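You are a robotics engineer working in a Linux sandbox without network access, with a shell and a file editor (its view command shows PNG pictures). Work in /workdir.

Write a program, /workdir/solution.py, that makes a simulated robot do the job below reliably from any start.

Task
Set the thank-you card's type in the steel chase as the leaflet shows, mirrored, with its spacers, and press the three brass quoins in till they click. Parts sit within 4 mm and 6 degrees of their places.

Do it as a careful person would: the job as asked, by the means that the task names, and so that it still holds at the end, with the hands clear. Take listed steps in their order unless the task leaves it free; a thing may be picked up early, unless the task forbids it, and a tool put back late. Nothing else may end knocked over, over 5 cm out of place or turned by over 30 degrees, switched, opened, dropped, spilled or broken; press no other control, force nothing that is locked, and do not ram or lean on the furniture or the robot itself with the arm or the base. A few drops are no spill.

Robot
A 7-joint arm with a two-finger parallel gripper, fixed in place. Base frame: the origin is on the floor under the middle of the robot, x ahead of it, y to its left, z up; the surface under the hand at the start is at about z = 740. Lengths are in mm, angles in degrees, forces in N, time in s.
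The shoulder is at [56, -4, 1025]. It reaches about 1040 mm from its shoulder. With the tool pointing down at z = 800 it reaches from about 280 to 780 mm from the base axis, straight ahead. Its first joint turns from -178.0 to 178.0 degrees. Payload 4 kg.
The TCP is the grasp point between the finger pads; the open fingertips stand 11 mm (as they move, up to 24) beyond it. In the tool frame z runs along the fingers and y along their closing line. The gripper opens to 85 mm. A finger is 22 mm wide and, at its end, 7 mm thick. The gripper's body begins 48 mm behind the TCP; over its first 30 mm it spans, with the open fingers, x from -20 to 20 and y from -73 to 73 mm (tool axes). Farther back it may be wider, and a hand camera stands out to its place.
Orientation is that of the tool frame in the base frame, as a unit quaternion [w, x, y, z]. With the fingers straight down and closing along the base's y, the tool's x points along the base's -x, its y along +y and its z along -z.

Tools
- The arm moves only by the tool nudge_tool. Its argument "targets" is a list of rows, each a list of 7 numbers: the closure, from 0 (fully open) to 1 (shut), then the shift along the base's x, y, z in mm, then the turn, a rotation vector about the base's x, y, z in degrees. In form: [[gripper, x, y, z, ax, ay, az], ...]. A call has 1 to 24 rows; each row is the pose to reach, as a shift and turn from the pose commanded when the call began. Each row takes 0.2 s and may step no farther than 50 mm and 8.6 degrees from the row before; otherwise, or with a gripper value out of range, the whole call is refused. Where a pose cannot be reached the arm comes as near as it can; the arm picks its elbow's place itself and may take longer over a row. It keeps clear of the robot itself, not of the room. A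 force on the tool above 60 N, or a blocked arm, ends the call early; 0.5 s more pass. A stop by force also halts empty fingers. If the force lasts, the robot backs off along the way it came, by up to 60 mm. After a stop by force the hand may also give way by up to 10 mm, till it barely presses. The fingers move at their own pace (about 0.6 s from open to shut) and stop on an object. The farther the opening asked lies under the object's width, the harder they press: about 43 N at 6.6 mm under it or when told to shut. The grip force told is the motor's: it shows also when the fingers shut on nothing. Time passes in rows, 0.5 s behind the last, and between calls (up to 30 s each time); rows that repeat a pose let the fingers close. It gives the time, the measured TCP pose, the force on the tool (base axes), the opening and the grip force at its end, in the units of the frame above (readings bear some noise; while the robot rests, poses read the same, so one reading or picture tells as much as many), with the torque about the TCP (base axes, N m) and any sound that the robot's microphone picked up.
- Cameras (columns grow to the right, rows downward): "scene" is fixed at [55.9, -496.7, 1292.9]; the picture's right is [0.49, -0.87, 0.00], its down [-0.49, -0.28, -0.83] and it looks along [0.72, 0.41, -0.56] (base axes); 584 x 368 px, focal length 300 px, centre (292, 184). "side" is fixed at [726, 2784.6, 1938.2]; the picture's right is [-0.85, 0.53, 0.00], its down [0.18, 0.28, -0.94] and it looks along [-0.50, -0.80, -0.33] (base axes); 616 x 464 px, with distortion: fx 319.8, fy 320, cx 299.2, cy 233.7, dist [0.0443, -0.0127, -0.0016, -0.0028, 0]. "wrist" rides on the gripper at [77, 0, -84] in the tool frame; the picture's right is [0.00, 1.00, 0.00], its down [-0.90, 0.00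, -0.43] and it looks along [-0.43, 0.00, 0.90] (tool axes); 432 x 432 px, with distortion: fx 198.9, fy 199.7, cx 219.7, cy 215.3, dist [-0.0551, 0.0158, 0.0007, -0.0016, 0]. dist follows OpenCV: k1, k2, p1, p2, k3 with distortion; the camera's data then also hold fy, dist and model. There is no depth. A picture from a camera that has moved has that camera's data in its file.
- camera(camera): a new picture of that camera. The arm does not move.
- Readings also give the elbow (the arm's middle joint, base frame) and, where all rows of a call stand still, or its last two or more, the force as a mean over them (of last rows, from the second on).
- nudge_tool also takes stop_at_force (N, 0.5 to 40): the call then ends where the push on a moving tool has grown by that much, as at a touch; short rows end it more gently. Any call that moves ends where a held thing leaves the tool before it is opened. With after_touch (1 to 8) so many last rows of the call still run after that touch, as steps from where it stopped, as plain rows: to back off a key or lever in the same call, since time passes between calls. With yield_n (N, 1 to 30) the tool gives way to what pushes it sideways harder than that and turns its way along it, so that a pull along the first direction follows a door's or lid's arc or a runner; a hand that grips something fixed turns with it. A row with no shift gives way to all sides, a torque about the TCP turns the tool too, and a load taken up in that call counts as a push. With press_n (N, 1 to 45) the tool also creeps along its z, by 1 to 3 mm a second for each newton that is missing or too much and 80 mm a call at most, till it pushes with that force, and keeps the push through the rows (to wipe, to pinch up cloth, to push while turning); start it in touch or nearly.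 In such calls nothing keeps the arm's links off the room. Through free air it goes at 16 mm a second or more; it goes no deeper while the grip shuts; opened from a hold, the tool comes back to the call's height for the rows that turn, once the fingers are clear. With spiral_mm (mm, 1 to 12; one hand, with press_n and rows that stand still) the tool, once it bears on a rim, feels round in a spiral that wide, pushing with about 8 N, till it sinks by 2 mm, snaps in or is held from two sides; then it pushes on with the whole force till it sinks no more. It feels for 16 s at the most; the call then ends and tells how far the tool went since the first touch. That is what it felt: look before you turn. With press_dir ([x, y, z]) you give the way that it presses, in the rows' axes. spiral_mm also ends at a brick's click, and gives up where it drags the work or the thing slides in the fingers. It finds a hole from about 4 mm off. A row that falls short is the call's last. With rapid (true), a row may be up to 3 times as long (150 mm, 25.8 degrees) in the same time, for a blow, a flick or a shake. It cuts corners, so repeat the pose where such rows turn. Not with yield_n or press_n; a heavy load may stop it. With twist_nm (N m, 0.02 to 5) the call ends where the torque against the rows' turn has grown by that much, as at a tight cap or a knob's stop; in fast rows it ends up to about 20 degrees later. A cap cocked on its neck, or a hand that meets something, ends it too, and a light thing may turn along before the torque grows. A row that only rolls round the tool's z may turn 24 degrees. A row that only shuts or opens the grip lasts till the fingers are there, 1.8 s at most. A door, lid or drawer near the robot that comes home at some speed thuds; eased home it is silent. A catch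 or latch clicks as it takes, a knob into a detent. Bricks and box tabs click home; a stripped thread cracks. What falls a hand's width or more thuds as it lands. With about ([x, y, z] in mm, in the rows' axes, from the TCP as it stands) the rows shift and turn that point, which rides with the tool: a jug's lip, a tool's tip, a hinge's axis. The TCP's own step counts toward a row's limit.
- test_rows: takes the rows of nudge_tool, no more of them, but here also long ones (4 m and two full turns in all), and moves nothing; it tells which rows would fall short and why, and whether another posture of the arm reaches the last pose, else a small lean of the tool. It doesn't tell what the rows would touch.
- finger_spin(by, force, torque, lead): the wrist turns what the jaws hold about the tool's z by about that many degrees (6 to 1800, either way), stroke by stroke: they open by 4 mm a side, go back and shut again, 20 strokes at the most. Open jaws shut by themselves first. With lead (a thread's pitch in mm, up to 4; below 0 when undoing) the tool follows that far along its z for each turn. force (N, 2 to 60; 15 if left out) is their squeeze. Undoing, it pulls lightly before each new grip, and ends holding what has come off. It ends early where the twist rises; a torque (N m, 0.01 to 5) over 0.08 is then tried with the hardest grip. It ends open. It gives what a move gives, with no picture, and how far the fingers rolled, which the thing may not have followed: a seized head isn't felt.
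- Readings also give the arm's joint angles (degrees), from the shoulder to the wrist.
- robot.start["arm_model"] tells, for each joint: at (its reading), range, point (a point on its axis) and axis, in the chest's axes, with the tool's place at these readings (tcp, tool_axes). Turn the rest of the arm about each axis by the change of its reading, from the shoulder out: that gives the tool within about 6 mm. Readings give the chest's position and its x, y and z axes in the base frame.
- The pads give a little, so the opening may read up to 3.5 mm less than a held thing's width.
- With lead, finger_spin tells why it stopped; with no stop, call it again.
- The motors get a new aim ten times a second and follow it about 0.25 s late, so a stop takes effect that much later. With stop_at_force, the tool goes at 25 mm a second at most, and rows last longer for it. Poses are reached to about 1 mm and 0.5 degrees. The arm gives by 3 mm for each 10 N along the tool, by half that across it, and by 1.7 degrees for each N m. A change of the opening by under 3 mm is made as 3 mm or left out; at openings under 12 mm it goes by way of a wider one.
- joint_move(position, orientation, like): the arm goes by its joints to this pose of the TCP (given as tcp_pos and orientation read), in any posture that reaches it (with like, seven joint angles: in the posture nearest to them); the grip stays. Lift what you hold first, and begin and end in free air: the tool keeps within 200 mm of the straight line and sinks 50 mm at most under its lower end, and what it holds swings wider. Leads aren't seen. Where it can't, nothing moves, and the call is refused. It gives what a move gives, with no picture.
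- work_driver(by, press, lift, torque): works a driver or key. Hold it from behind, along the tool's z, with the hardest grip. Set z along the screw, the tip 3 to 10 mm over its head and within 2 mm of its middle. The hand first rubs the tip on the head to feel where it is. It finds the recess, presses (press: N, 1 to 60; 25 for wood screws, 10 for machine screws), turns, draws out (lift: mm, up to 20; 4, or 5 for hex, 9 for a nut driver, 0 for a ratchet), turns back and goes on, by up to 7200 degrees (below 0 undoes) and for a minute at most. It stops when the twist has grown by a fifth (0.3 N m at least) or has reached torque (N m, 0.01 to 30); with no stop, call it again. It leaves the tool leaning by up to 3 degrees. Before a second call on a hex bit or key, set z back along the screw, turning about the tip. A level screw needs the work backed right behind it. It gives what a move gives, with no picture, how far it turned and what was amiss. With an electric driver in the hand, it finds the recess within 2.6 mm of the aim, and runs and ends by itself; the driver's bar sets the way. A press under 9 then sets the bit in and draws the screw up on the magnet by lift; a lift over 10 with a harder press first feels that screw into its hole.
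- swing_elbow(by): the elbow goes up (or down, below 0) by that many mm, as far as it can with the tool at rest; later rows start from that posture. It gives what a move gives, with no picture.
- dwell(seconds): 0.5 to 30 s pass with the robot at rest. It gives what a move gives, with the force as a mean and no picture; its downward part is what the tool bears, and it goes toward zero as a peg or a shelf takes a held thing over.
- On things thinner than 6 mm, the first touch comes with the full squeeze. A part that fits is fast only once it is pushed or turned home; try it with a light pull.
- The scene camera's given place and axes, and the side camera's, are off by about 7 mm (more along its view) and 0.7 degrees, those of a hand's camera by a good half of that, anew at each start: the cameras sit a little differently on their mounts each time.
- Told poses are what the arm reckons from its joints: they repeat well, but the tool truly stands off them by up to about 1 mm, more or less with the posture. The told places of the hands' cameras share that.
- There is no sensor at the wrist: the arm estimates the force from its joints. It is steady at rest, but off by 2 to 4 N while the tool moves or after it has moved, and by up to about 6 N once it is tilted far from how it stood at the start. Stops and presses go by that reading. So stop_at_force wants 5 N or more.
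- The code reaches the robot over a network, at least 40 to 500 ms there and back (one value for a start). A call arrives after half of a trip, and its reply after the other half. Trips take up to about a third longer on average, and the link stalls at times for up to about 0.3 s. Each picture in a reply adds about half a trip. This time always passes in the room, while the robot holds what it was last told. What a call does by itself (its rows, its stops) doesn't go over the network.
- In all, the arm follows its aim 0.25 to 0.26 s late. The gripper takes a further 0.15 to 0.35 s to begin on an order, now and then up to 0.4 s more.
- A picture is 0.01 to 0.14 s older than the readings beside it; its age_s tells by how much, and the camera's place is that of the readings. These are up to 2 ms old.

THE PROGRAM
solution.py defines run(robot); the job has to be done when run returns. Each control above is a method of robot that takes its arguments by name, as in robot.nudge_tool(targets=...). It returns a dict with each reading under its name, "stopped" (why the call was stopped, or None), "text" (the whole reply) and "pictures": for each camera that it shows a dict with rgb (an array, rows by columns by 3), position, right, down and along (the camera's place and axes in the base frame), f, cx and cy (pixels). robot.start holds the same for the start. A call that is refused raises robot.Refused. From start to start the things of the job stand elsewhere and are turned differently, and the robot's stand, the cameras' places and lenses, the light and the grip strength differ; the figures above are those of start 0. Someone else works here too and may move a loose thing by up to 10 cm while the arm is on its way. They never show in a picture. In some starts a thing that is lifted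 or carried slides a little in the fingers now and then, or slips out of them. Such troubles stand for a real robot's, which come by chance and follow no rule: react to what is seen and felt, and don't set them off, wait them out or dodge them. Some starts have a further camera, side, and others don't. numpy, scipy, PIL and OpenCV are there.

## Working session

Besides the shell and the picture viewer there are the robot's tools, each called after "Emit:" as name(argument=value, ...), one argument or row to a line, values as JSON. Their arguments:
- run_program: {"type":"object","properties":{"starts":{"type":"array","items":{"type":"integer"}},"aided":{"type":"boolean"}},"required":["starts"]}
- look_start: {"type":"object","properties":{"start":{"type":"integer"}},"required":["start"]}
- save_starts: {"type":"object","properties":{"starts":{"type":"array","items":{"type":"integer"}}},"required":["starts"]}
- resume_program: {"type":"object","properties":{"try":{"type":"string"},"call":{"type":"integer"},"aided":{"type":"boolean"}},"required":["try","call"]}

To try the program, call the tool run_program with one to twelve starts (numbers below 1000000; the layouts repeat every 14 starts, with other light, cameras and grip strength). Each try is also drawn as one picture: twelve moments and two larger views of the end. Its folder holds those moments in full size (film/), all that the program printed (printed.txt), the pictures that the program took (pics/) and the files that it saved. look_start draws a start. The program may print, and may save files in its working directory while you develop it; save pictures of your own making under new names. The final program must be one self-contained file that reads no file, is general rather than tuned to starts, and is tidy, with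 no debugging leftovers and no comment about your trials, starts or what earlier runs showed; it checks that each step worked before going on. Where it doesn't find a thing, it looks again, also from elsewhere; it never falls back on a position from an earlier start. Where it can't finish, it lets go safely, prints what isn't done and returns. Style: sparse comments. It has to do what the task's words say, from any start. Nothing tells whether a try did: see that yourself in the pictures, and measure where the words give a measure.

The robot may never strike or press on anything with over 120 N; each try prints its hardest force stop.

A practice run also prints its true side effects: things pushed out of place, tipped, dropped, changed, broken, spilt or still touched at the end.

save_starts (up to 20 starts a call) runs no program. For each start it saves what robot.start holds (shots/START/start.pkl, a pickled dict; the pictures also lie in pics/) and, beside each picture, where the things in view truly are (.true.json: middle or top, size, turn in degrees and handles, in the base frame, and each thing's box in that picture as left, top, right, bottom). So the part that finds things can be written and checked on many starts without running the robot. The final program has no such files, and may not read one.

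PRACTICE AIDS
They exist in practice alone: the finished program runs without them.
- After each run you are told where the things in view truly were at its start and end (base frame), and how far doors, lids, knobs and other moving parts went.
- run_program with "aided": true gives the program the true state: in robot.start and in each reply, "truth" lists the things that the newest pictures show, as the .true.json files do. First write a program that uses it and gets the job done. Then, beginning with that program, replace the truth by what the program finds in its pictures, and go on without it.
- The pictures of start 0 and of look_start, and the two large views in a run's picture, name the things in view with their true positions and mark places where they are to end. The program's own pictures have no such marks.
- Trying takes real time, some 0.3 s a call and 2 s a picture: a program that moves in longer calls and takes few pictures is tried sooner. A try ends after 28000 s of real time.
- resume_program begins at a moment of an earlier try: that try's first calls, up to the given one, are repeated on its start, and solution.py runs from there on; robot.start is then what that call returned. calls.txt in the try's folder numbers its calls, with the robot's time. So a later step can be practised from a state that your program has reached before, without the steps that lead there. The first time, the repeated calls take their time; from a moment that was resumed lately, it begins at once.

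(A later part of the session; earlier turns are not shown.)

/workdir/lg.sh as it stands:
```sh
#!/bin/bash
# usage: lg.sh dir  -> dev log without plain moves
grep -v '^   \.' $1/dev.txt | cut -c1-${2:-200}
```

```bash
cd /workdir && ls && wc -l src/*.py && ./lg.sh runs/023_start27 200 | tail -80
```

```text
base.py
build.py
ed.py
exp
flip.py
geo.py
glyphs.pkl
hs.py
ht.py
lg.sh
mont.py
ov.py
pics
pics.py
resume.txt
runs
shots
solution.py
src
src_v1
start0
t1.py
t10.py
t2.py
t3.py
t4.py
t5.py
t6.py
t7.py
t8.py
t9.py
tc.py
tcal.py
tcal2.py
td.py
tl.py
tm.py
tp.py
tq.py
tv.py
v
vis0.py
   239 src/a_model.py
   649 src/b_vision.py
   205 src/c_arm.py
   130 src/d_bench.py
    96 src/dev.py
   176 src/e_plan.py
   189 src/f_look.py
   385 src/g_job.py
  2069 total
grasp A [439.42 77.33] -134.32 tilt 0 score 0.87 exact False cost 33.46 tilt 0 roll -85.84 skew -30 w 33 open 75.25 room 8.26
   refit A [1.3 -1.81] -3.82 1 0.27 0.6
examine [443.  77.] 13 ['O(532,106,2;0.99)'] spots [[444 76]]
examine [444.  76.] 13 ['O(532,106,2;0.99)'] spots [[440 78]]
examine [440.  78.] 13 ['O(532,105,2;0.98)'] spots [[439 77] [438 52]]
examine [438.  52.] 13 ['O(532,106,2;0.98)'] spots [[438 52] [440 75]]
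examine [440.  75.] 13 ['O(532,106,2;0.98)'] spots [[438 52] [445 78]]
examine [445.  78.] 14 ['O(532,106,2;0.98)', 'A(439,77,-136;0.91)'] spots 
grasp A [439.29 77.12] -135.51 tilt 0 score 0.91 exact False cost 33.56 tilt 0 roll -87 skew -30 w 33 open 75.25 room 9.02
   refit A [1.26 -1.4] -3.23 1 0.29 0.6
examine [443.  77.] 13 ['O(532,105,2;0.99)'] spots [[444 76]]
examine [444.  76.] 13 ['O(532,105,2;0.99)'] spots [[440 78] [447 51]]
examine [447.  51.] 13 ['O(531,106,2;0.98)'] spots [[439 77] [439 52]]
examine [439.  52.] 13 ['O(532,105,2;0.98)'] spots [[439 52] [440 75]]
examine [440.  75.] 13 ['O(532,105,2;0.98)'] spots [[439 52] [446 78]]
examine [446.  78.] 14 ['O(532,105,2;0.98)', 'A(439,78,-135;0.88)'] spots 
grasp A [439.13 77.53] -135.1 tilt 0 score 0.88 exact False cost 33.08 tilt 15 roll -57.24 skew 0 w 33 open 47 room 4.39
   refit A [3.45 6.33] 172.79 1 0.6 0.25
examine [439.  75.] 13 ['O(532,106,2;0.98)'] spots [[444 76]]
examine [444.  76.] 13 ['O(532,106,2;0.98)'] spots [[440 78] [448 51]]
examine [448.  51.] 13 ['O(532,105,2;0.98)'] spots [[439 78] [440 52]]
examine [440.  52.] 13 ['O(532,105,2;0.98)'] spots [[440 52] [440 75]]
examine [440.  75.] 13 ['O(532,105,2;0.98)'] spots [[440 52] [446 78]]
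examine [446.  78.] 14 ['O(532,105,2;0.98)', 'A(439,77,-136;0.86)'] spots 
grasp A [438.74 77.14] -136.11 tilt 0 score 0.86 exact False cost 32.97 tilt 15 roll -58.21 skew 0 w 33 open 47 room 4.47
   refit A [2.48 6.23] 173.2 1 0.6 0.25
examine [439.  76.] 13 ['O(532,106,2;0.98)'] spots [[444 76]]
examine [444.  76.] 13 ['O(532,106,2;0.98)'] spots [[440 78] [448 51]]
examine [448.  51.] 13 ['O(532,106,2;0.98)'] spots [[439 77] [440 52]]
examine [440.  52.] 13 ['O(532,105,2;0.98)'] spots [[440 52] [440 75]]
examine [440.  75.] 13 ['O(532,105,2;0.98)'] spots [[440 52] [446 78]]
examine [446.  78.] 14 ['O(532,105,2;0.98)', 'A(440,77,-135;0.87)'] spots 
SETBACK 2140.3 there is no hold on the A
grasp A [439.5 77.4] -134.99 tilt 0 score 0.87 exact False cost 33.47 tilt 15 roll -57.1 skew 0 w 33 open 47 room 4.19
   refit A [3.61 6.04] 172.48 1 0.62 0.25
examine [439.  75.] 13 ['O(532,106,2;0.98)'] spots [[444 76]]
examine [444.  76.] 13 ['O(532,106,2;0.98)'] spots [[440 78]]
examine [440.  78.] 13 ['O(532,105,2;0.98)'] spots [[439 77] [440 53]]
examine [440.  53.] 13 ['O(532,105,2;0.98)'] spots [[440 53] [440 75]]
examine [440.  75.] 13 ['O(532,105,2;0.98)'] spots [[440 53] [446 78]]
examine [446.  78.] 14 ['O(532,105,2;0.98)', 'A(439,77,-136;0.86)'] spots 
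grasp A [438.85 77.17] -135.81 tilt 0 score 0.86 exact False cost 33.17 tilt 15 roll -57.91 skew 0 w 33 open 47 room 4.36
   refit A [2.73 6.21] 172.9 1 0.6 0.24
examine [439.  76.] 13 ['O(532,106,2;0.98)'] spots [[444 76]]
examine [444.  76.] 13 ['O(532,106,2;0.98)'] spots [[440 78] [448 51]]
examine [448.  51.] 13 ['O(532,106,2;0.98)'] spots [[439 77] [440 52]]
examine [440.  52.] 13 ['O(532,105,2;0.98)'] spots [[440 52] [440 75]]
examine [440.  75.] 13 ['O(532,105,2;0.98)'] spots [[440 52] [445 78]]
examine [445.  78.] 14 ['O(532,105,2;0.98)', 'A(439,78,-134;0.87)'] spots 
grasp A [439.23 77.52] -134.15 tilt 0 score 0.87 exact False cost 33.45 tilt 0 roll -85.7 skew -30 w 33 open 75.25 room 8.32
   refit A [0.97 -1.46] -3.11 1 0.21 0.61
examine [443.  78.] 13 ['O(532,106,2;0.98)'] spots [[444 76]]
examine [444.  76.] 13 ['O(532,106,2;0.98)'] spots [[440 78] [447 51]]
examine [447.  51.] 13 ['O(532,106,2;0.98)'] spots [[439 77] [440 52]]
examine [440.  52.] 13 ['O(532,105,2;0.98)'] spots [[440 52] [440 75]]
examine [440.  75.] 13 ['O(532,105,2;0.98)'] spots [[440 52] [445 78]]
examine [445.  78.] 14 ['O(532,105,2;0.98)', 'A(439,77,-134;0.87)'] spots 
grasp A [439.32 77.49] -134.42 tilt 0 score 0.87 exact False cost 33.47 tilt 0 roll -85.97 skew -30 w 33 open 75.25 room 8.5
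   refit A [1.47 -1.77] -3.58 1 0.27 0.61
examine [443.  77.] 13 ['O(532,106,2;0.99)'] spots [[444 76]]
examine [444.  76.] 13 ['O(532,106,2;0.99)'] spots [[440 78]]
examine [440.  78.] 13 ['O(532,106,2;0.98)'] spots [[440 78] [439 52]]
examine [439.  52.] 13 ['O(532,105,2;0.98)'] spots [[439 52] [439 75]]
examine [439.  75.] 13 ['O(532,105,2;0.98)'] spots [[439 52] [445 78]]
examine [445.  78.] 14 ['O(532,105,2;0.98)', 'A(439,77,-135;0.87)'] spots 
grasp A [439.24 77.33] -135.48 tilt 0 score 0.87 exact False cost 33.19 tilt 15 roll -57.58 skew 0 w 33 open 47 room 4.35
   refit A [3.17 6] 173.06 1 0.62 0.25
examine [438.  76.] 13 ['O(532,106,2;0.98)'] spots [[444 76]]
examine [444.  76.] 13 ['O(532,106,2;0.98)'] spots [[440 78] [448 51]]
examine [448.  51.] 13 ['O(532,105,2;0.98)'] spots [[439 77] [440 52]]
examine [440.  52.] 13 ['O(532,105,2;0.98)'] spots [[440 52] [440 76]]
examine [440.  76.] 13 ['O(532,105,2;0.98)'] spots [[440 52] [446 79]]
examine [446.  79.] 14 ['O(532,105,2;0.98)', 'A(439,77,-136;0.85)'] spots 
grasp A [438.92 76.92] -136.35 tilt 0 score 0.85 exact False cost 33.22 tilt 15 roll -58.41 skew 0 w 33 open 47 room 4.36
   refit A [2.59 5.95] 174.35 1 0.62 0.24
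examine [439.  76.] 13 ['O(532,106,2;0.98)'] spots [[444 76]]
examine [444.  76.] 13 ['O(532,106,2;0.98)'] spots [[440 78]]
examine [440.  78.] 13 ['O(532,105,2;0.98)'] spots [[439 77] [440 52]]
UNFINISHED DEV CAP
END ['A', 'H', 'T', 'narrow pale spacer', 'heart', 'U', 'O', 'Y', 'heart', 'narrow pale spacer', 'narrow dark spacer', 'quoin', 'quoin', 'quoin'] 2306.3
```

```bash
cd /workdir && cat src/g_job.py
```

```text
# ---------------------------------------------------------------- the job

SQUEEZE = 7.0
FINGER_GAP = 9.5
ACROSS = np.array([1.0, 0.0, 0.0])   # along the lines of type, from the first wall towards the side quoin


class Job(Scout):
    def __init__(self, robot):
        super().__init__(robot)
        self.pushes = 0
        self.locked = set()      # the slots whose quoins have clicked
        self.disturbed = False   # something went wrong near what is set

    # ------------------------------------------------------------ fetching

    def sight(self, slot):
        """Brings the hand before a part for the slot, and plans the grasp from a picture taken there."""
        arm, bench, chosen = self.arm, self.bench, None
        for _ in range(7):
            parts = [chosen] if chosen else self.find(slot.kind)
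            parts = [p for p in parts if bench.to_chase(p.at) < 0 or p.askew] or parts
            grasps = [g for p in parts if (g := self.plan.best_grasp(p, slot))]
            if not grasps:
                self.rake(parts[0])
                chosen = None
                continue
            grasp = min(grasps, key=lambda g: g.cost + apart(g.part.at, arm.aim[:3, 3]) / 100)
            log_grasp(self, grasp)  #dev
            before, old = grasp.pose @ frame(-STAND_OFF * UP), grasp.part
            arm.opening = grasp.opening
            if chosen and np.linalg.norm(before[:3, 3] - arm.aim[:3, 3]) < 12 and angle_between(before, arm.aim) < 8:
                return grasp
            self.travel(before)
            if old.askew:
                return grasp
            view = self.look()
            bench.doubt(old)
            bench.replace(None, refit(view, old))
            bench.take_stock(view, in_chase=bench.to_chase(old.at) < 0)
            chosen = next((p for p in bench.loose if p.kind is slot.kind and p.distance < 260 and apart(p.at, old.at) < 25), None)
            if not chosen:
                self.examined = []
                self.search(slot.kind, old.at)
        raise Setback(f"there is no hold on the {slot.kind.name}")

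    def pick(self, slot):
        """Takes a part for the slot. Tells whether the hold is fit for setting it."""
        arm, bench, kind = self.arm, self.bench, slot.kind
        grasp = self.sight(slot)
        above = max(grasp.part.top + 4, bench.table + 27) - arm.lowest_tip(grasp.pose, grasp.width)
        arm.go(shifted(grasp.pose, above * UP))
        bench.replace(grasp.part, None)
        arm.lost = closed = grasp.closed
        arm.go(grasp.pose, step=4, stop_at_force=7)
        if arm.pose[2, 3] > grasp.pose[2, 3] + 2.2:
            raise Setback("a finger came down on something")
        arm.grip(grasp.width - SQUEEZE)
        log("closed", grasp.width, arm.width)  #dev
        if abs(arm.width - grasp.width) > 3.5:
            raise Setback(f"the fingers missed the {kind.name}")
        if kind in (NARROW_DARK, NARROW_PALE) and grasp.width > 16 and abs(arm.width - kind.size[2]) < 0.8:
            arm.lost = None
            bench.replace(None, on_its_side(closed))
            raise Setback(f"the {kind.name} lies on its side")
        fit = grasp.exact
        if fit:
            view = self.look()
            seen = Part(kind, fit_flat(view, kind, closed.pose, outline=False))
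            evidence = mark_likeness(view, kind, seen.pose) if kind.family == "type" else outline_support(view, kind, seen.pose)[1]
            log("gripped", apply(inverse(closed.pose), seen.pose[:3, 3])[:2], yaw_of(inverse(closed.pose) @ seen.pose), evidence)  #dev
            fit = evidence > 0.45 and apart(seen.at, closed.at) < 4 and angle_between(seen.pose, closed.pose) < 3.5
            closed = seen if fit else closed
        arm.held, arm.lost = closed.moved(inverse(arm.pose)), None
        arm.go(shifted(arm.aim, (bench.table + CARRY - closed.corners[:, 2].min()) * UP), step=15)
        return fit

    def release(self, spare, lying):
        arm = self.arm
        arm.held = None
        self.bench.replace(None, lying)
        arm.grip(arm.width + spare)
        arm.go(arm.aim @ frame(-32 * UP), step=10)

    def lay_aside(self, slot):
        arm, bench = self.arm, self.bench
        tool = self.plan.free_spot(slot)
        self.travel(shifted(tool, CARRY * UP))
        arm.go(shifted(tool, 14 * UP))
        arm.move(shifted(tool, -1.5 * UP), step=4, stop_at_force=6)
        part = arm.held.moved(arm.pose)
        log("laid", part.at, part.tilt)  #dev
        if part.tilt < 8:
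            self.release(6, Part(part.kind, flat(*part.at[:2], bench.table, yaw_of(part.pose)), 0.8, 300))
        else:
            arm.lost = part
            self.release(6, None)

    def rake(self, part):
        """Draws a part that no grasp reaches nearer, with the fingertips behind it."""
        arm = self.arm
        self.bench.replace(part, None)
        pose = self.plan.rake(part)
        log("rake", part.kind.name, part.at)  #dev
        forward = along(yaw_of(pose))
        arm.opening = 14
        self.travel(shifted(pose, CARRY * UP))
        self.bench.doubt(part)
        arm.go(pose, step=5, stop_at_force=9)
        arm.move(shifted(pose, -110 * forward), step=5, stop_at_force=12)
        arm.go(shifted(arm.aim, 5 * forward), shifted(arm.aim, CARRY * UP), step=15)
        self.seek(part.moved(frame(-40 * forward)))

    # ------------------------------------------------------------ setting

    def tool_for(self, pose):
        """The tool's pose that brings the held part to a pose in the chase, as far as the fingertips clear the rim."""
        tool = self.bench.chase @ pose @ inverse(self.arm.held.pose)
        return shifted(tool, max(0, self.bench.table + RIM + 1.2 - self.arm.lowest_tip(tool)) * UP)

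    def lower(self, *poses):
        """A part that has slid down in the fingers meets the floor early; one that stops higher is on something."""
        arm = self.arm
        if arm.move(*[self.tool_for(p) for p in poses], step=3, stop_at_force=9):
            foot = arm.held.moved(arm.pose).corners[:, 2].min() - self.bench.table
            log("lower stopped", foot, arm.force)  #dev
            if foot > RIM - 2 or arm.held.kind.family != "type":
                raise Setback(f"the {arm.held.kind.name} came down on something")
            arm.held = arm.held.moved(frame((foot - FLOOR) * UP))

    def insert(self, slot):
        arm, kind = self.arm, slot.kind
        seats = self.plan.seats(slot, inverse(arm.held.pose))
        if not seats:
            raise Setback(f"the {kind.name} is held the wrong way round")
        seat = seats[0]
        gap = FINGER_GAP if slot.beside_type else {"type": 3, "spacer": 4, "quoin": -0.2}[kind.family]
        lengthwise = ACROSS * (slot.yaw == 0 and kind is not QUOIN)
        entry = shifted(seat, gap * slot.outward + 3 * lengthwise)
        self.travel(self.tool_for(shifted(entry, (CARRY - FLOOR) * UP + 3 * lengthwise + 3 * slot.outward * (kind.family == "type"))))
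        self.follow_chase(self.look())
        if kind.stuff == "dark wood":
            self.tip_in(slot, entry)
        else:
            arm.go(self.tool_for(shifted(entry, 25 * UP)))
            self.lower(*self.shimmy(entry) if kind is QUOIN else (), shifted(entry, 0.5 * UP))
        log_tool(self, seat)  #dev
        rest = entry if kind is QUOIN else shifted(seat, gap * slot.outward * slot.beside_type + 0.5 * UP)
        inward = -1.2 * (lengthwise + slot.outward * (not slot.beside_type))
        if kind is not QUOIN and inward.any():
            arm.go(self.tool_for(shifted(rest, inward)), step=2)
            log_tool(self, seat)  #dev
            arm.go(self.tool_for(shifted(rest, inward / 6)))
        self.pushes, arm.clicked = 0, False
        self.release(4.5 if kind.family == "spacer" else 6, Part(kind, self.bench.chase @ flat(*rest[:2, 3], FLOOR, yaw_of(rest)), 0.8))

    def shimmy(self, entry):
        return [entry @ frame((side, 0, RIM - FLOOR + height)) for side, height in ((0, 3), (1.1, 0.3), (-1.1, -0.7), (1.1, -1.7))]

    def tip_in(self, slot, entry):
        """A dark spacer is nearly as long as the chase: one end goes in first and finds the wall."""
        end = np.array([entry[0, 3], slot.y + slot.kind.size[0] / 2, FLOOR])

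        def tipped(forward, height, angle):
            return frame(end + [0, forward, height], turn("x", -angle)) @ frame(-end) @ entry

        self.arm.go(self.tool_for(tipped(-3, 22, 3)))
        self.lower(tipped(-3, 11.5, 3))
        self.arm.go(self.tool_for(tipped(1.6, 11.5, 3)), step=2)
        self.lower(tipped(1.3, 11.5, 0), tipped(0.3, 9, 0), entry)

    # ------------------------------------------------------------ checking and locking

    def within(self, slot, part, inward, outward, twist):
        """Whether a part rests in the chase no farther from its place than this, towards the walls and the quoins."""
        shift, turned_by = slot.error(self.bench.local(part.pose))
        gaps = [shift @ slot.outward, shift[0] if slot.yaw == 0 else shift[1] * (slot.kind is QUOIN)]
        return (part.kind is slot.kind and not part.askew and abs(turned_by) < twist
                and -inward < min(gaps) and max(gaps) < outward and np.linalg.norm(shift) < 20)

    def near_its_place(self, slot):
        limits = (3.3, 3.3, 4.5) if slot.kind is QUOIN or self.pushes > 3 else (3.3, 15, 12 if slot.kind.marks else 5)
        return next((p for p in self.bench.loose if self.within(slot, p, *limits)), None)

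    def measure(self, view, slot, part):
        """A part at or near its place as this view shows it, or None. Neighbours hide most of its outline."""
        kind = slot.kind
        outward, across = (self.bench.chase[:3, :3] @ way for way in (slot.outward, ACROSS))
        for b, a in product((0, 5, 10) if slot.yaw == 0 else (0,), (0, 4, -4, 8)):
            pose = fit_flat(view, kind, shifted(part.pose, a * outward + b * across), outline=False)
            if kind.family == "spacer":
                score = min(wood_share(view, kind, pose, any_wood=True), edge_support(view, kind, pose, outward),
                            0.3 + edge_support(view, kind, pose, across))
            else:
                score = outline_support(view, kind, pose)[1] + 0.1 if kind is QUOIN else mark_likeness(view, kind, pose)
            log("   measure", kind.name, a, b, *slot.error(self.bench.local(pose)), score)  #dev
            if score > 0.7:
                return Part(kind, pose, 0.8)
        return None

    def inspect(self, slot, part):
        for view in self.views_of(part.at, hand_at(part.at, hand(yaw_of(self.arm.aim)), [10, 0, 120])):
            self.follow_chase(view)
            if seen := self.measure(view, slot, part):
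                self.bench.replace(part, seen)
                return seen
        self.bench.replace(part, None)
        self.arm.lost = part
        raise Setback(f"the {slot.kind.name} is not where it was put")

    def push_home(self, slot, part):
        """Pushes a part against its neighbours if it needs that, and tells whether it did."""
        if self.within(slot, part, 3.3, *((3.3, 4.5) if self.pushes > 1 or slot.kind is QUOIN else (2.0, 3.0))):
            return False
        if self.near_its_place(slot) is not part:
            raise Setback(f"the {slot.kind.name} is off its place")
        self.pushes += 1
        length, width, _ = slot.kind.size
        shift, twist = slot.error(self.bench.local(part.pose))
        slant = abs(np.sin(np.radians(twist)))
        home = np.array([slot.x, slot.y, RIM + (1.5 if slot.kind.marks else -3.5)])
        if slot.yaw == 0 and shift[0] > 2:
            self.hook(home + [length / 2, shift[1], 0], ACROSS, shift[0] + slant * width / 2)
        if shift @ slot.outward > 2 or abs(twist) > 3:
            spots = [(slot.x, SIDE_NOTCH)] if slot.yaw else [(x, slot.y) for x in ([slot.x] if slot.kind.marks else FOOT_NOTCHES)]
            for x, y in spots:
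                gap = shift @ slot.outward + slant * (apart(home, np.array([x, y])) + 11)
                self.hook(np.array([x, y, home[2]]) + width / 2 * slot.outward, slot.outward, gap)
        self.bench.replace(part, Part(slot.kind, self.bench.chase @ slot.pose, 0.8))
        return True

    def hook(self, face, outward, gap):
        """Draws a part in with one fingertip till its side is at face. The hand leans so that the other clears the type."""
        arm, chase = self.arm, self.bench.chase
        heading = yaw_of(chase) + np.degrees(np.arctan2(outward[1], outward[0])) + 90
        side = 1 if abs(wrap(heading - arm.polar(chase[:3, 3])[1])) < 90 else -1
        rotation = hand(heading + 90 - 90 * side, lean=10 * side)
        space = np.array([RIGHT + NOTCH_DEPTH, BOTTOM - NOTCH_DEPTH, 0]) @ outward - face @ outward
        start = min(gap + 2.5, (gap + space - 7.3) / 2)

        def tip_at(away, height=0.0):
            return hand_at(apply(chase, face + away * outward + height * UP), rotation, [0, side * OPEN / 2, fingertip(OPEN)])

        arm.opening = OPEN
        self.travel(tip_at(start, 30))
        arm.go(tip_at(start, 9))
        arm.go(tip_at(start), step=2, stop_at_force=9)
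        arm.go(tip_at(-4.5), tip_at(-4.5), step=3)
        log("pushed", (apply(self.bench.local(arm.pose), [0, side * OPEN / 2, fingertip(OPEN)]) - face) @ outward, arm.force)  #dev
        arm.go(tip_at(2), tip_at(2, 15), step=5)

    def secure(self, slot, part):
        """Feels whether a close-fitting part lies on the floor, and presses a quoin till it clicks."""
        arm, bench, kind = self.arm, self.bench, slot.kind
        if kind.stuff != "dark wood" and kind is not QUOIN or slot in self.locked:
            return
        top = slot.pose[:3, 3] + kind.height * UP + 5 * slot.outward * (kind is not QUOIN)
        top = apply(bench.chase, top)
        rise = self.touch(top, arm.handy(yaw_of(bench.chase) + slot.yaw, top), above=18)
        touched = arm.aim
        if kind is QUOIN and rise < 5:
            for depth in (9, 12, 15, 18):
                arm.go(*[shifted(touched, -depth * UP)] * 3, step=2.5)
                log("press", depth, arm.pose[2, 3] - touched[2, 3], arm.force, arm.clicked)  #dev
                if arm.clicked or arm.force[2] > 42:
                    break
        arm.go(touched, shifted(touched, 20 * UP), step=10)
        if kind is QUOIN and arm.clicked:
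            self.locked.add(slot)
        elif kind is QUOIN or rise > 3.5:
            bench.replace(part, Part(kind, shifted(part.pose, rise * UP), askew=True))
            raise Setback(f"the {kind.name} did not go in")

    def sits(self, view, slot):
        if slot.kind.family == "spacer":
            return wood_share(view, slot.kind, self.bench.chase @ slot.pose, any_wood=True) > 0.6
        part = self.measure(view, slot, self.bench.placed[slot])
        return part is not None and self.within(slot, part, 3.6, 3.6, 5.5)

    def check_form(self):
        """Looks over all that is set; what seems amiss counts as loose again."""
        bench = self.bench
        doubtful = [slot for slot in bench.placed if slot not in self.locked]
        for view in self.views_of(bench.chase[:3, 3]):
            self.follow_chase(view)
            doubtful = [slot for slot in doubtful if not self.sits(view, slot)]
            log("form checked", [s.kind.name for s in doubtful] or "")  #dev
            if not doubtful:
                return
        for slot in doubtful:
            bench.replace(None, bench.placed.pop(slot))

    # ------------------------------------------------------------ the whole

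    def back_off(self):
        arm = self.arm
        with suppress(Setback, arm.robot.Refused):
            if not arm.held and arm.width > arm.opening + 2:
                arm.grip(arm.width + 8)
            arm.move(shifted(arm.aim, np.clip(self.bench.table + 60 - arm.lowest_tip(arm.aim), 0, 45) * UP), step=10)
            if arm.strained:
                self.go_home()

    def attempt(self, step, times, *arguments):
        """Repeats a step till it tells that it is done, backing off after each setback."""
        trouble = "it would not come right"
        for _ in range(times):
            try:
                if step(*arguments) is not False:
                    return
            except (Setback, self.arm.robot.Refused) as setback:
                log("SETBACK", self.arm.state["time"], setback)  #dev
                print("setback", self.arm.state["time"], str(setback)[:90])  #dev
                trouble = setback
                self.disturbed |= any(apart(p.at, self.arm.pose[:3, 3]) < 160 for p in self.bench.placed.values())
                self.back_off()
        raise Unfinished(trouble)

    def advance(self, slot):
        """Takes the next step towards filling a slot. Tells whether it is time for another slot."""
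        arm, bench = self.arm, self.bench
        if arm.held:
            self.lay_aside(slot)
        if arm.lost:
            lost, arm.lost = arm.lost, None
            self.seek(lost)
        covered = bench.missing(slot.kind) > 0 or any(p.askew and bench.to_chase(p.at) < 30 for p in bench.loose)
        if self.disturbed and not covered:
            self.disturbed = False
            self.check_form()
            return slot is not self.left_to_do()[0]
        part = self.near_its_place(slot)
        if part is None:
            if self.pick(slot):
                self.insert(slot)
            return False
        part = self.inspect(slot, part)
        if self.push_home(slot, part):
            return False
        self.secure(slot, part)
        bench.replace(part, None)
        bench.placed[slot] = part
        return True

    def left_to_do(self):
        return [slot for slot in FORM if slot not in self.bench.placed]

    def work(self):
        if not restore(self):  #dev
          self.attempt(self.go_home, 2)
          self.attempt(self.take_bearings, 3)
          topple(self)  #dev
        for _ in range(len(FORM) + 8):
            if not self.left_to_do():
                return
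            slot, self.pushes = self.left_to_do()[0], 0
            checkpoint(self)  #dev
            log("=====", slot.kind.name, self.arm.state["time"])  #dev
            self.attempt(self.advance, 20, slot)
            if not self.left_to_do() or slot.kind is not QUOIN and self.left_to_do()[0].kind is QUOIN:
                self.attempt(self.check_form, 3)
        raise Unfinished("parts keep seeming out of place")

    def withdraw(self):
        arm = self.arm
        if arm.held:
            with suppress(Unfinished):
                self.attempt(lambda: arm.held and self.lay_aside(self.left_to_do()[0]), 3)
        self.back_off()
        with suppress(Setback, arm.robot.Refused):
            self.travel(frame(arm.spot(390, 0, self.bench.table + 220), hand(0, 10)))


def run(robot):
    job = Job(robot)
    try:
        job.work()
    except Unfinished as reason:
        print(f"Stopped: {reason}.")
        log("UNFINISHED", reason)  #dev
    finally:
        job.withdraw()
        names = [slot.kind.name for slot in job.left_to_do()]
        print(f"Not set: {', '.join(names)}." if names else "The form is set and its three quoins have clicked.")
        log("END", names or "all set", job.arm.state["time"])  #dev
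```

```bash
cd /workdir && cat src/e_plan.py src/f_look.py
```

```text
# ---------------------------------------------------------------- planning

CARRY = 40.0       # how far above the table a carried part travels
STAND_OFF = 75.0   # how far before a grasp the hand takes its last look
STANDS = ((-25, 0), (-25, 110), (65, 45), (40, -70), (-60, -110), (-150, 0))   # the camera, ahead of a point and aside
LAY_ATTITUDES = np.array([hand(0, tilt) for tilt in range(-36, 57)] + [hand(0, 0, lean) for lean in (-57, 57)])


@dataclass
class Grasp:
    part: Part
    closed: Part        # the part as it will lie between the closed fingers
    pose: np.ndarray
    width: float
    opening: float
    cost: float
    exact: bool = False   # fit for setting the part in the chase


def righting(held):
    """The hand's attitude that brings a held part nearest to upright, and the angle that is then left."""
    ups = LAY_ATTITUDES[:, 2] @ held.pose[:3, 2]
    ups = np.abs(ups) if held.kind.family == "spacer" else ups
    return LAY_ATTITUDES[np.argmax(ups)], np.degrees(np.arccos(min(1.0, ups.max())))


class Planner:
    def __init__(self, arm, bench):
        self.arm, self.bench = arm, bench

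    def clearance(self, pose, opening, but=None):
        return self.bench.room(apply(pose, hand_shape(round(opening))), but)

    def stands(self, point):
        """Poses that show a point well above the fingers, from above and from its sides."""
        arm, poses, eyes = self.arm, [], []
        bearing = arm.polar(point)[1]
        for ahead, aside in STANDS:
            for back, height in product(sorted(range(-90, 260, 20), key=lambda b: abs(b + ahead)), (215, 300)):
                eye = apply(flat(*point[:2], self.bench.table, bearing), [-back, aside, height])
                slant = np.degrees(np.arctan2(back, height))
                tries = (hand_at(eye, hand(bearing, slant + spare), CAMERA_AT) for spare in (7, -4, -15, 16))
                pose = next((p for p in tries if arm.reaches(p) and arm.bend(p) > 10 and self.clearance(p, 14) > 5), None)
                if pose is not None:
                    if all(np.linalg.norm(eye - other) > 40 for other in eyes):
                        poses.append(pose)
                        eyes.append(eye)
                    break
        return poses

    def seats(self, slot, in_part):
        """The slot's poses, half turns included, that the hand can reach with this hold on the part."""
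        arm, chase = self.arm, self.bench.chase
        poses = [slot.pose @ flat(0, 0, 0, a) for a in range(0, 360, slot.kind.period)]
        poses = [p for p in poses if arm.reaches(chase @ shifted(p, 35 * UP) @ in_part)]
        return sorted(poses, key=lambda p: abs(arm.roll(chase @ p @ in_part)))

    def exact_grasps(self, part, slot):
        """Upright grips across the part, shallow enough for the fingertips to stay above the chase's rim."""
        arm, width = self.arm, part.kind.size[1]
        tips = 10.0 if part.kind.family == "type" else 4.5
        for half_turn in (0, 180) if not part.askew else ():
            in_part = hand_at(tips * UP, hand(half_turn), fingertip(width) * UP)
            pose, seats = part.pose @ in_part, self.seats(slot, in_part)
            if seats and arm.reaches(pose) and arm.reaches(shifted(pose, STAND_OFF * UP)):
                rolls = abs(arm.roll(pose)), abs(arm.roll(self.bench.chase @ seats[0] @ in_part))
                for spare in (14, 8):
                    yield Grasp(part, part, pose, width, width + spare, max(rolls) / 20 + (14 - spare) / 2, True)

    def rough_holds(self, part):
        """Places for the fingertips on a part in any attitude, with the part as the closing fingers square it."""
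        size = np.array(part.kind.size)
        for across, axis in enumerate(part.pose[:3, :3].T):
            if abs(axis[2]) > 0.72 or size[across] > 70:
                continue
            heading = np.degrees(np.arctan2(axis[1], axis[0])) + 90
            swing = turn("z", heading) @ turn("x", np.degrees(np.arcsin(axis[2]))) @ turn("z", -heading)
            squared = part.moved(frame(part.at, swing) @ frame(-part.at))
            lengthwise, upward = sorted({0, 1, 2} - {across}, key=lambda k: abs(squared.pose[2, k]))
            half = min(size[k] / 2 / max(0.01, abs(squared.pose[2, k])) for k in (lengthwise, upward))
            span = np.ptp(part.corners @ along(heading - 90))
            for offset in (0, -30, 30, -55, 55) if size[lengthwise] > 100 else (0,):
                x, y, z = squared.at + offset * squared.pose[:3, lengthwise]
                # A part that is to be rolled over sideways has to stand out well beyond the fingertips.
                heights = ((z - half + 3, 20 * (across == 2)), (z + half - (5 if across == 2 else 8), 6),
                           (self.bench.table + RIM + 1.3, 8), (self.bench.table + TYPE_TOP + 1.3, 8))
                for (tips, cost), half_turn in product(heights, (0, 180)):
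                    if z - half + 2.9 < tips < z + half - 3.5:
                        cost += abs(offset) / 7 + 8 * (size[across] > 50) + 30 * abs(axis[2])
                        yield flat(x, y, tips, heading + half_turn), squared, size[across], span, cost
        if part.kind is QUOIN and part.tilt < 25:
            for half_turn in (0, 180):
                yield flat(*apply(part.pose, 16.5 * UP), yaw_of(part.pose) + half_turn), part, KNOB[1], KNOB[1], 14

    def rough_grasps(self, part):
        """Grips for moving a part, tilted and askew as far parts need them."""
        arm = self.arm
        for place, squared, width, span, base_cost in self.rough_holds(part):
            skews = (0,) if part.askew or place[2, 3] > part.pose[2, 3] + 4 else (0, -15, 15, -30, 30)
            for tilt, skew in product((0, 15, 25, 35, 43, 50, -15, -25, -35), skews):
                centre = place @ flat(0, 0, 0, skew)
                pose = centre @ hand_at(0 * UP, hand(0, tilt), [-11 * np.sign(tilt), 0, fingertip(width)])
                if arm.reaches(pose) and arm.reaches(pose @ frame(-STAND_OFF * UP)):
                    closed = squared.moved(centre @ inverse(place))
                    cost = 20 + base_cost + abs(tilt) / 3 + abs(skew) * max(part.kind.size) / 200 + abs(arm.roll(pose)) / 15
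                    if part.askew:
                        cost += righting(closed.moved(inverse(pose)))[1]
                    for spare in (14, 6):
                        opening = span + spare + abs(np.sin(np.radians(skew))) * (40 + width / 2)
                        if opening <= OPEN:
                            yield Grasp(part, closed, pose, width, opening, cost + (14 - spare) / (1 if part.askew else 1.5))

    def cheapest(self, grasps, limit):
        best, aim = None, self.arm.aim
        for grasp in sorted(grasps, key=lambda g: g.cost):
            if grasp.cost >= limit:
                break
            room = self.clearance(grasp.pose, grasp.opening, grasp.part)
            grasp.cost += 2 * max(0, 6 - room) + 12 * max(0, 1.5 - room) + angle_between(grasp.pose, aim) / 60
            if grasp.cost < limit and room > -3:
                best, limit = grasp, grasp.cost
        return best

    def best_grasp(self, part, slot):
        exact = self.cheapest(self.exact_grasps(part, slot), 45)
        if exact and exact.cost < 24:
            return exact
        return self.cheapest(self.rough_grasps(part), exact.cost if exact else 300) or exact

    def free_spot(self, slot):
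        """The tool's pose for laying the held part down where it can be taken again for its slot."""
        arm, bench, held = self.arm, self.bench, self.arm.held
        attitude, left = righting(held)
        lying = held.moved(frame(rotation=attitude))
        lowest = min(lying.corners[:, 2].min(), (hand_shape(round(arm.width + 2)) @ attitude[2]).min())
        outline = np.vstack([np.linspace(a, b, 12 if apart(a, b) > 70 else 3) for a, b in combinations(lying.corners, 2)])
        now = held.moved(arm.pose).at
        options = []
        for radius, bearing, roll in product(range(340, 700, 30), range(-70, 71, 4), range(-140, 141, 35)):
            spot = flat(*arm.spot(radius, bearing, bench.table - lowest), bearing + roll) @ flat(*-lying.at[:2], 0, 0)
            tool = spot @ frame(rotation=attitude)
            if arm.reaches(tool) and arm.stretch(tool) > 380:
                cost = apart(spot[:3, 3], now) / 30 + abs(roll - arm.roll(arm.pose)) / 12 + np.clip(14 - arm.bend(tool), 0, 20)
                options.append((cost, spot, tool))
        best, best_cost = None, np.inf
        for cost, spot, tool in sorted(options, key=lambda option: option[0]):
            if cost >= best_cost:
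                break
            points = apply(spot, outline) * [1, 1, 0] + (bench.table + 6) * UP
            room = bench.room(points) if bench.to_chase(points).min() > 8 else 0
            if room > 8 and bench.mat.read(bench.mat.inside, points).min() > 25:
                laid = Part(held.kind, flat(*held.moved(tool).at[:2], bench.table, yaw_of(spot @ lying.pose)))
                again = [g.cost + 3 * max(0, 12 - self.clearance(g.pose, g.opening)) for g in self.exact_grasps(laid, slot)]
                room = min(room, 15 + self.clearance(shifted(tool, 4 * UP), arm.width + 6))
                cost += min(again, default=200) + 3 * max(0, (32 if left < 10 else 60) - room) + 200 * (room < 17)
                if cost < best_cost:
                    best, best_cost = tool, cost
        if best is None:
            raise Setback("there is no free spot on the mat")
        return best

    def rake(self, part):
        """The pose with the fingertips behind a part that no grasp reaches."""
        arm, options = self.arm, []
        base, size = part.box
        bearing = arm.polar(part.at)[1]
        for offset, swerve, tilt in product((0,) if size[0] < 100 else (-55, 55), (0, -20, 20), (25, 35, 45, 52)):
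            point = apply(base, [offset, 0, 4])
            while part.gap_to(point) < 12 + size[2] * np.tan(np.radians(tilt)):
                point += along(bearing + swerve)
            pose = hand_at(point, hand(bearing + swerve, tilt), [-11, 0, fingertip(14)])
            if arm.reaches(pose) and (room := self.clearance(pose, 14, part)) > -5:
                options.append((tilt + abs(swerve) / 2 - 4 * min(room, 10), pose))
        if not options:
            raise Setback(f"the {part.kind.name} is out of reach")
        return min(options, key=lambda option: option[0])[1]
# ---------------------------------------------------------------- looking round

SURVEY = ((410, 12, (0, 30, 60)), (590, 22, (52,)), (640, 35, (30,)), (590, 22, (4,)), (730, 35, (-14, -40)),
          (590, 22, (-52, -26)), (410, 12, (-60, -30)))   # the camera's radius and tilt, and its bearings


class Scout:
    """Moves the hand over the table and keeps the bench's picture of it up to date."""

    def __init__(self, robot):
        self.arm, self.bench = Arm(robot), Bench()
        self.plan = Planner(self.arm, self.bench)
        self.mount = np.zeros(6)
        self.surveys = 0
        self.examined = []

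    def look(self):
        view = View(self.arm.picture(), self.arm.width, self.mount)
        if self.arm.held:
            view.hide(self.arm.held.moved(self.arm.pose))
        return view

    def travel(self, goal):
        arm, bench = self.arm, self.bench
        if arm.flipped and not arm.held:
            self.go_home()
        points = np.vstack([hand_shape(round(arm.opening)), *([arm.held.corners] if arm.held else [])])
        lowest = min((points @ pose[2, :3]).min() for pose in (arm.aim, goal))
        clear = max([bench.table + (CARRY if arm.held else 60), *(part.top + 12 for part in bench.loose)])
        arm.travel(goal, clear - lowest, lambda pose: bench.passing_cost(pose, arm.held))

    def go_home(self):
        """Draws the hand up and in, and there brings the arm into a plain posture."""
        arm, table = self.arm, self.bench.table
        radius, bearing = arm.polar(arm.aim[:3, 3])
        raised = shifted(arm.aim, max(0, table + 90 - arm.lowest_tip(arm.aim)) * UP)
        arm.move(raised, frame(arm.spot(min(radius, 520), bearing, table + 260), arm.aim[:3, :3]), step=30)
        bearing = np.clip(bearing, -40, 40)
        arm.unwind(frame(arm.spot(420, bearing, table + 260), hand(bearing, 10)))

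    def view_from(self, point, height, heading, tilt):
        pose = hand_at([point[0], point[1], self.bench.table + height], hand(heading, tilt), CAMERA_AT)
        while self.arm.stretch(pose) > WRIST_REACH[1]:
            pose = shifted(pose, -10 * along(self.arm.polar(point)[1]))
        self.travel(pose)
        return self.look()

    def views_of(self, point, first=None):
        """Looks at a point from one side after another, for as long as views are asked for."""
        if first is not None:
            self.travel(first)
            yield self.look()
        self.arm.opening = 14
        for pose in self.plan.stands(point):
            self.travel(pose)
            yield self.look()

    def survey(self):
        self.arm.opening = 14
        offset = (0, 9, -9)[self.surveys % 3]
        self.surveys += 1
        return [self.view_from(self.arm.spot(radius, bearing + offset, 0), 300, bearing + offset, tilt)
                for radius, tilt, bearings in SURVEY for bearing in bearings]

    def chase_views(self, chase, stands):
        bearing = self.arm.polar(chase[:3, 3])[1]
        return [self.view_from(chase[:3, 3], height, bearing + roll, tilt) for roll, tilt, height in stands]

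    def touch(self, point, heading, opening=0, above=14):
        """How far above a point the fingertips meet something. They stay in touch."""
        arm = self.arm
        arm.opening = opening
        pose = hand_at(point, hand(heading), fingertip(opening) * UP)
        self.travel(shifted(pose, (above + 8) * UP))
        arm.go(shifted(pose, above * UP))
        if not arm.move(shifted(pose, -9 * UP), step=1.2, stop_at_force=6):
            raise Setback("the fingertips met nothing")
        log("touch", arm.pose[2, 3] - pose[2, 3], arm.force)  #dev
        return arm.pose[2, 3] - pose[2, 3]

    def take_bearings(self):
        """Finds the chase, the camera's true place, the table's height and the loose parts."""
        arm, bench = self.arm, self.bench
        survey = self.survey()
        rough = search_chase(survey, bench.table)
        if rough is None:
            raise Setback("the chase is not in sight")
        views = self.chase_views(rough, ((-110, 10, 230), (-40, 0, 180), (20, 20, 260), (110, 5, 200)))
        chase, mount, share = max((calibrate(views, rough @ flat(0, 0, 0, a), self.mount) for a in (0, 180)),
                                  key=lambda result: result[2])
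        log("chase", chase[:3, 3], yaw_of(chase), mount, share)  #dev
        if share < 0.85:
            raise Setback("the chase does not match")
        rise = self.touch(apply(chase, FLOOR * UP), arm.polar(chase[:3, 3])[1], 14, 8)
        arm.go(shifted(arm.aim, 30 * UP))
        if abs(rise) > 5:
            raise Setback("the chase's floor is not where it seemed")
        bench.table = chase[2, 3] + rise
        views += [v for v in survey if v.sees(apply(chase, CHASE_OUTLINE[:, :3])).mean() > 0.3]
        bench.chase, self.mount, _ = calibrate(views, chase, mount, bench.table, (3, 2, 1.5))
        log("chase", bench.chase[:3, 3], yaw_of(bench.chase), self.mount, bench.table)  #dev
        self.take_stock_of([View(v.picture, 14, self.mount) for v in survey])

    def take_stock_of(self, survey):
        bench = self.bench
        bench.mat = Mat(survey, bench.table)
        bench.mat.discount([Part(CHASE, bench.chase)])
        bench.loose, bench.spots, self.examined = [], [], []
        for view in survey:
            bench.take_stock(view, in_chase=self.surveys > 1)
        log_stock(self)  #dev

    def follow_chase(self, view):
        """Corrects the chase's pose. Where a view does not bear it out, it is sought from higher up."""
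        bench, was = self.bench, self.arm.aim
        chase, share = fit_chase(view, bench.chase, bench.placed)
        log("   follow", bench.local(chase)[:2, 3], yaw_of(bench.local(chase)), share)  #dev
        if share > 0.6:
            return bench.move_chase(chase)
        views = self.chase_views(bench.chase, ((-30, 10, 230), (30, 10, 230)))
        starts = [bench.chase]
        if (rough := search_chase(views, bench.table)) is not None:
            starts += [rough, rough @ flat(0, 0, 0, 180)]
        fits = [fit_chase(v, start, bench.placed, (9, 6, 3, 2, 1.5), 0.2) for v in views for start in starts]
        chase, share = max(fits, key=lambda result: result[1] - 0.2 * (abs(yaw_of(bench.local(result[0]))) > 90))
        log("chase again", bench.local(chase)[:2, 3], yaw_of(bench.local(chase)), share)  #dev
        if share < 0.7:
            raise Setback("the chase is not in sight")
        moved = apart(chase[:3, 3], bench.chase[:3, 3]) > 3 or angle_between(chase, bench.chase) > 2
        bench.move_chase(chase)
        if moved:
            raise Setback("the chase has moved")
        self.travel(was)

    def examine(self, spot, kind):
        """Looks at a spot from one side after another, till the part is found or there is nothing to explain."""
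        bench, views = self.bench, []
        for view in self.views_of(spot):
            views.append(view)
            bench.take_stock(view, in_chase=bench.to_chase(spot) < 150)
            log_stock(self, spot)  #dev
            near = [s for s in bench.spots if apart(s, spot) < 30]
            if bench.missing(kind) <= 0 or not near and bench.to_chase(spot) > 40:
                return
            spot = near[-1] if near else spot
        self.examined.append(spot)
        kinds = [kind for kind in dict.fromkeys(slot.kind for slot in FORM) if bench.missing(kind) > 0]
        finders = [lambda: locate(views, spot, kinds, bench.parts, bench.levels(spot)),
                   lambda: locate_on_top(views, spot, kinds, bench.top_at)]
        crowded = min([bench.to_chase(spot), *(p.gap_to(spot) for p in bench.loose)]) < kind.size[0] / 2
        for finder in finders[::-1 if crowded else 1] if len(views) > 1 else ():
            if (part := finder()) and bench.could_rest(part):
                log("located", part.kind.name, part.at, part.pose[:3, 2], "low", part.corners[:, 2].min() - bench.table)  #dev
                bench.replace(None, part)
                return bench.tidy_spots()

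    def search(self, kind, near=None):
        """Examines the spots while a part of this kind is unaccounted for. The leaflet's pictures make false ones."""
        bench = self.bench
        middle = apply(bench.chase, RIM * UP)

        def unlikeliness(spot):
            to_tall = bench.mat.read(bench.mat.to_tall, spot)
            if near is not None:
                return apart(spot, near) + 150 * (to_tall < 5)
            return 100 - min(to_tall, 100) + 200 * (to_tall < 15 and self.surveys < 3) + 150 * (spot is middle)

        for _ in range(5):
            spots = [s for s in (*bench.spots, middle)
                     if unlikeliness(s) < 260 and all(apart(s, e) > 35 for e in self.examined)]
            if bench.missing(kind) <= 0 or not spots:
                return
            self.examine(min(spots, key=unlikeliness), kind)

    def seek(self, part):
        """Looks for a part that has left the place where it was last known."""
        self.bench.doubt(part)
        self.examined = []
        self.search(part.kind, part.at)

    def find(self, kind):
        """The loose parts of a kind; with none to be found, it looks all round again."""
        while True:
            self.search(kind)
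            if parts := [p for p in self.bench.loose if p.kind is kind]:
                return parts
            if self.surveys > 3:
                raise Unfinished(f"the {kind.name} cannot be found within reach")
            self.take_stock_of(self.survey())
```

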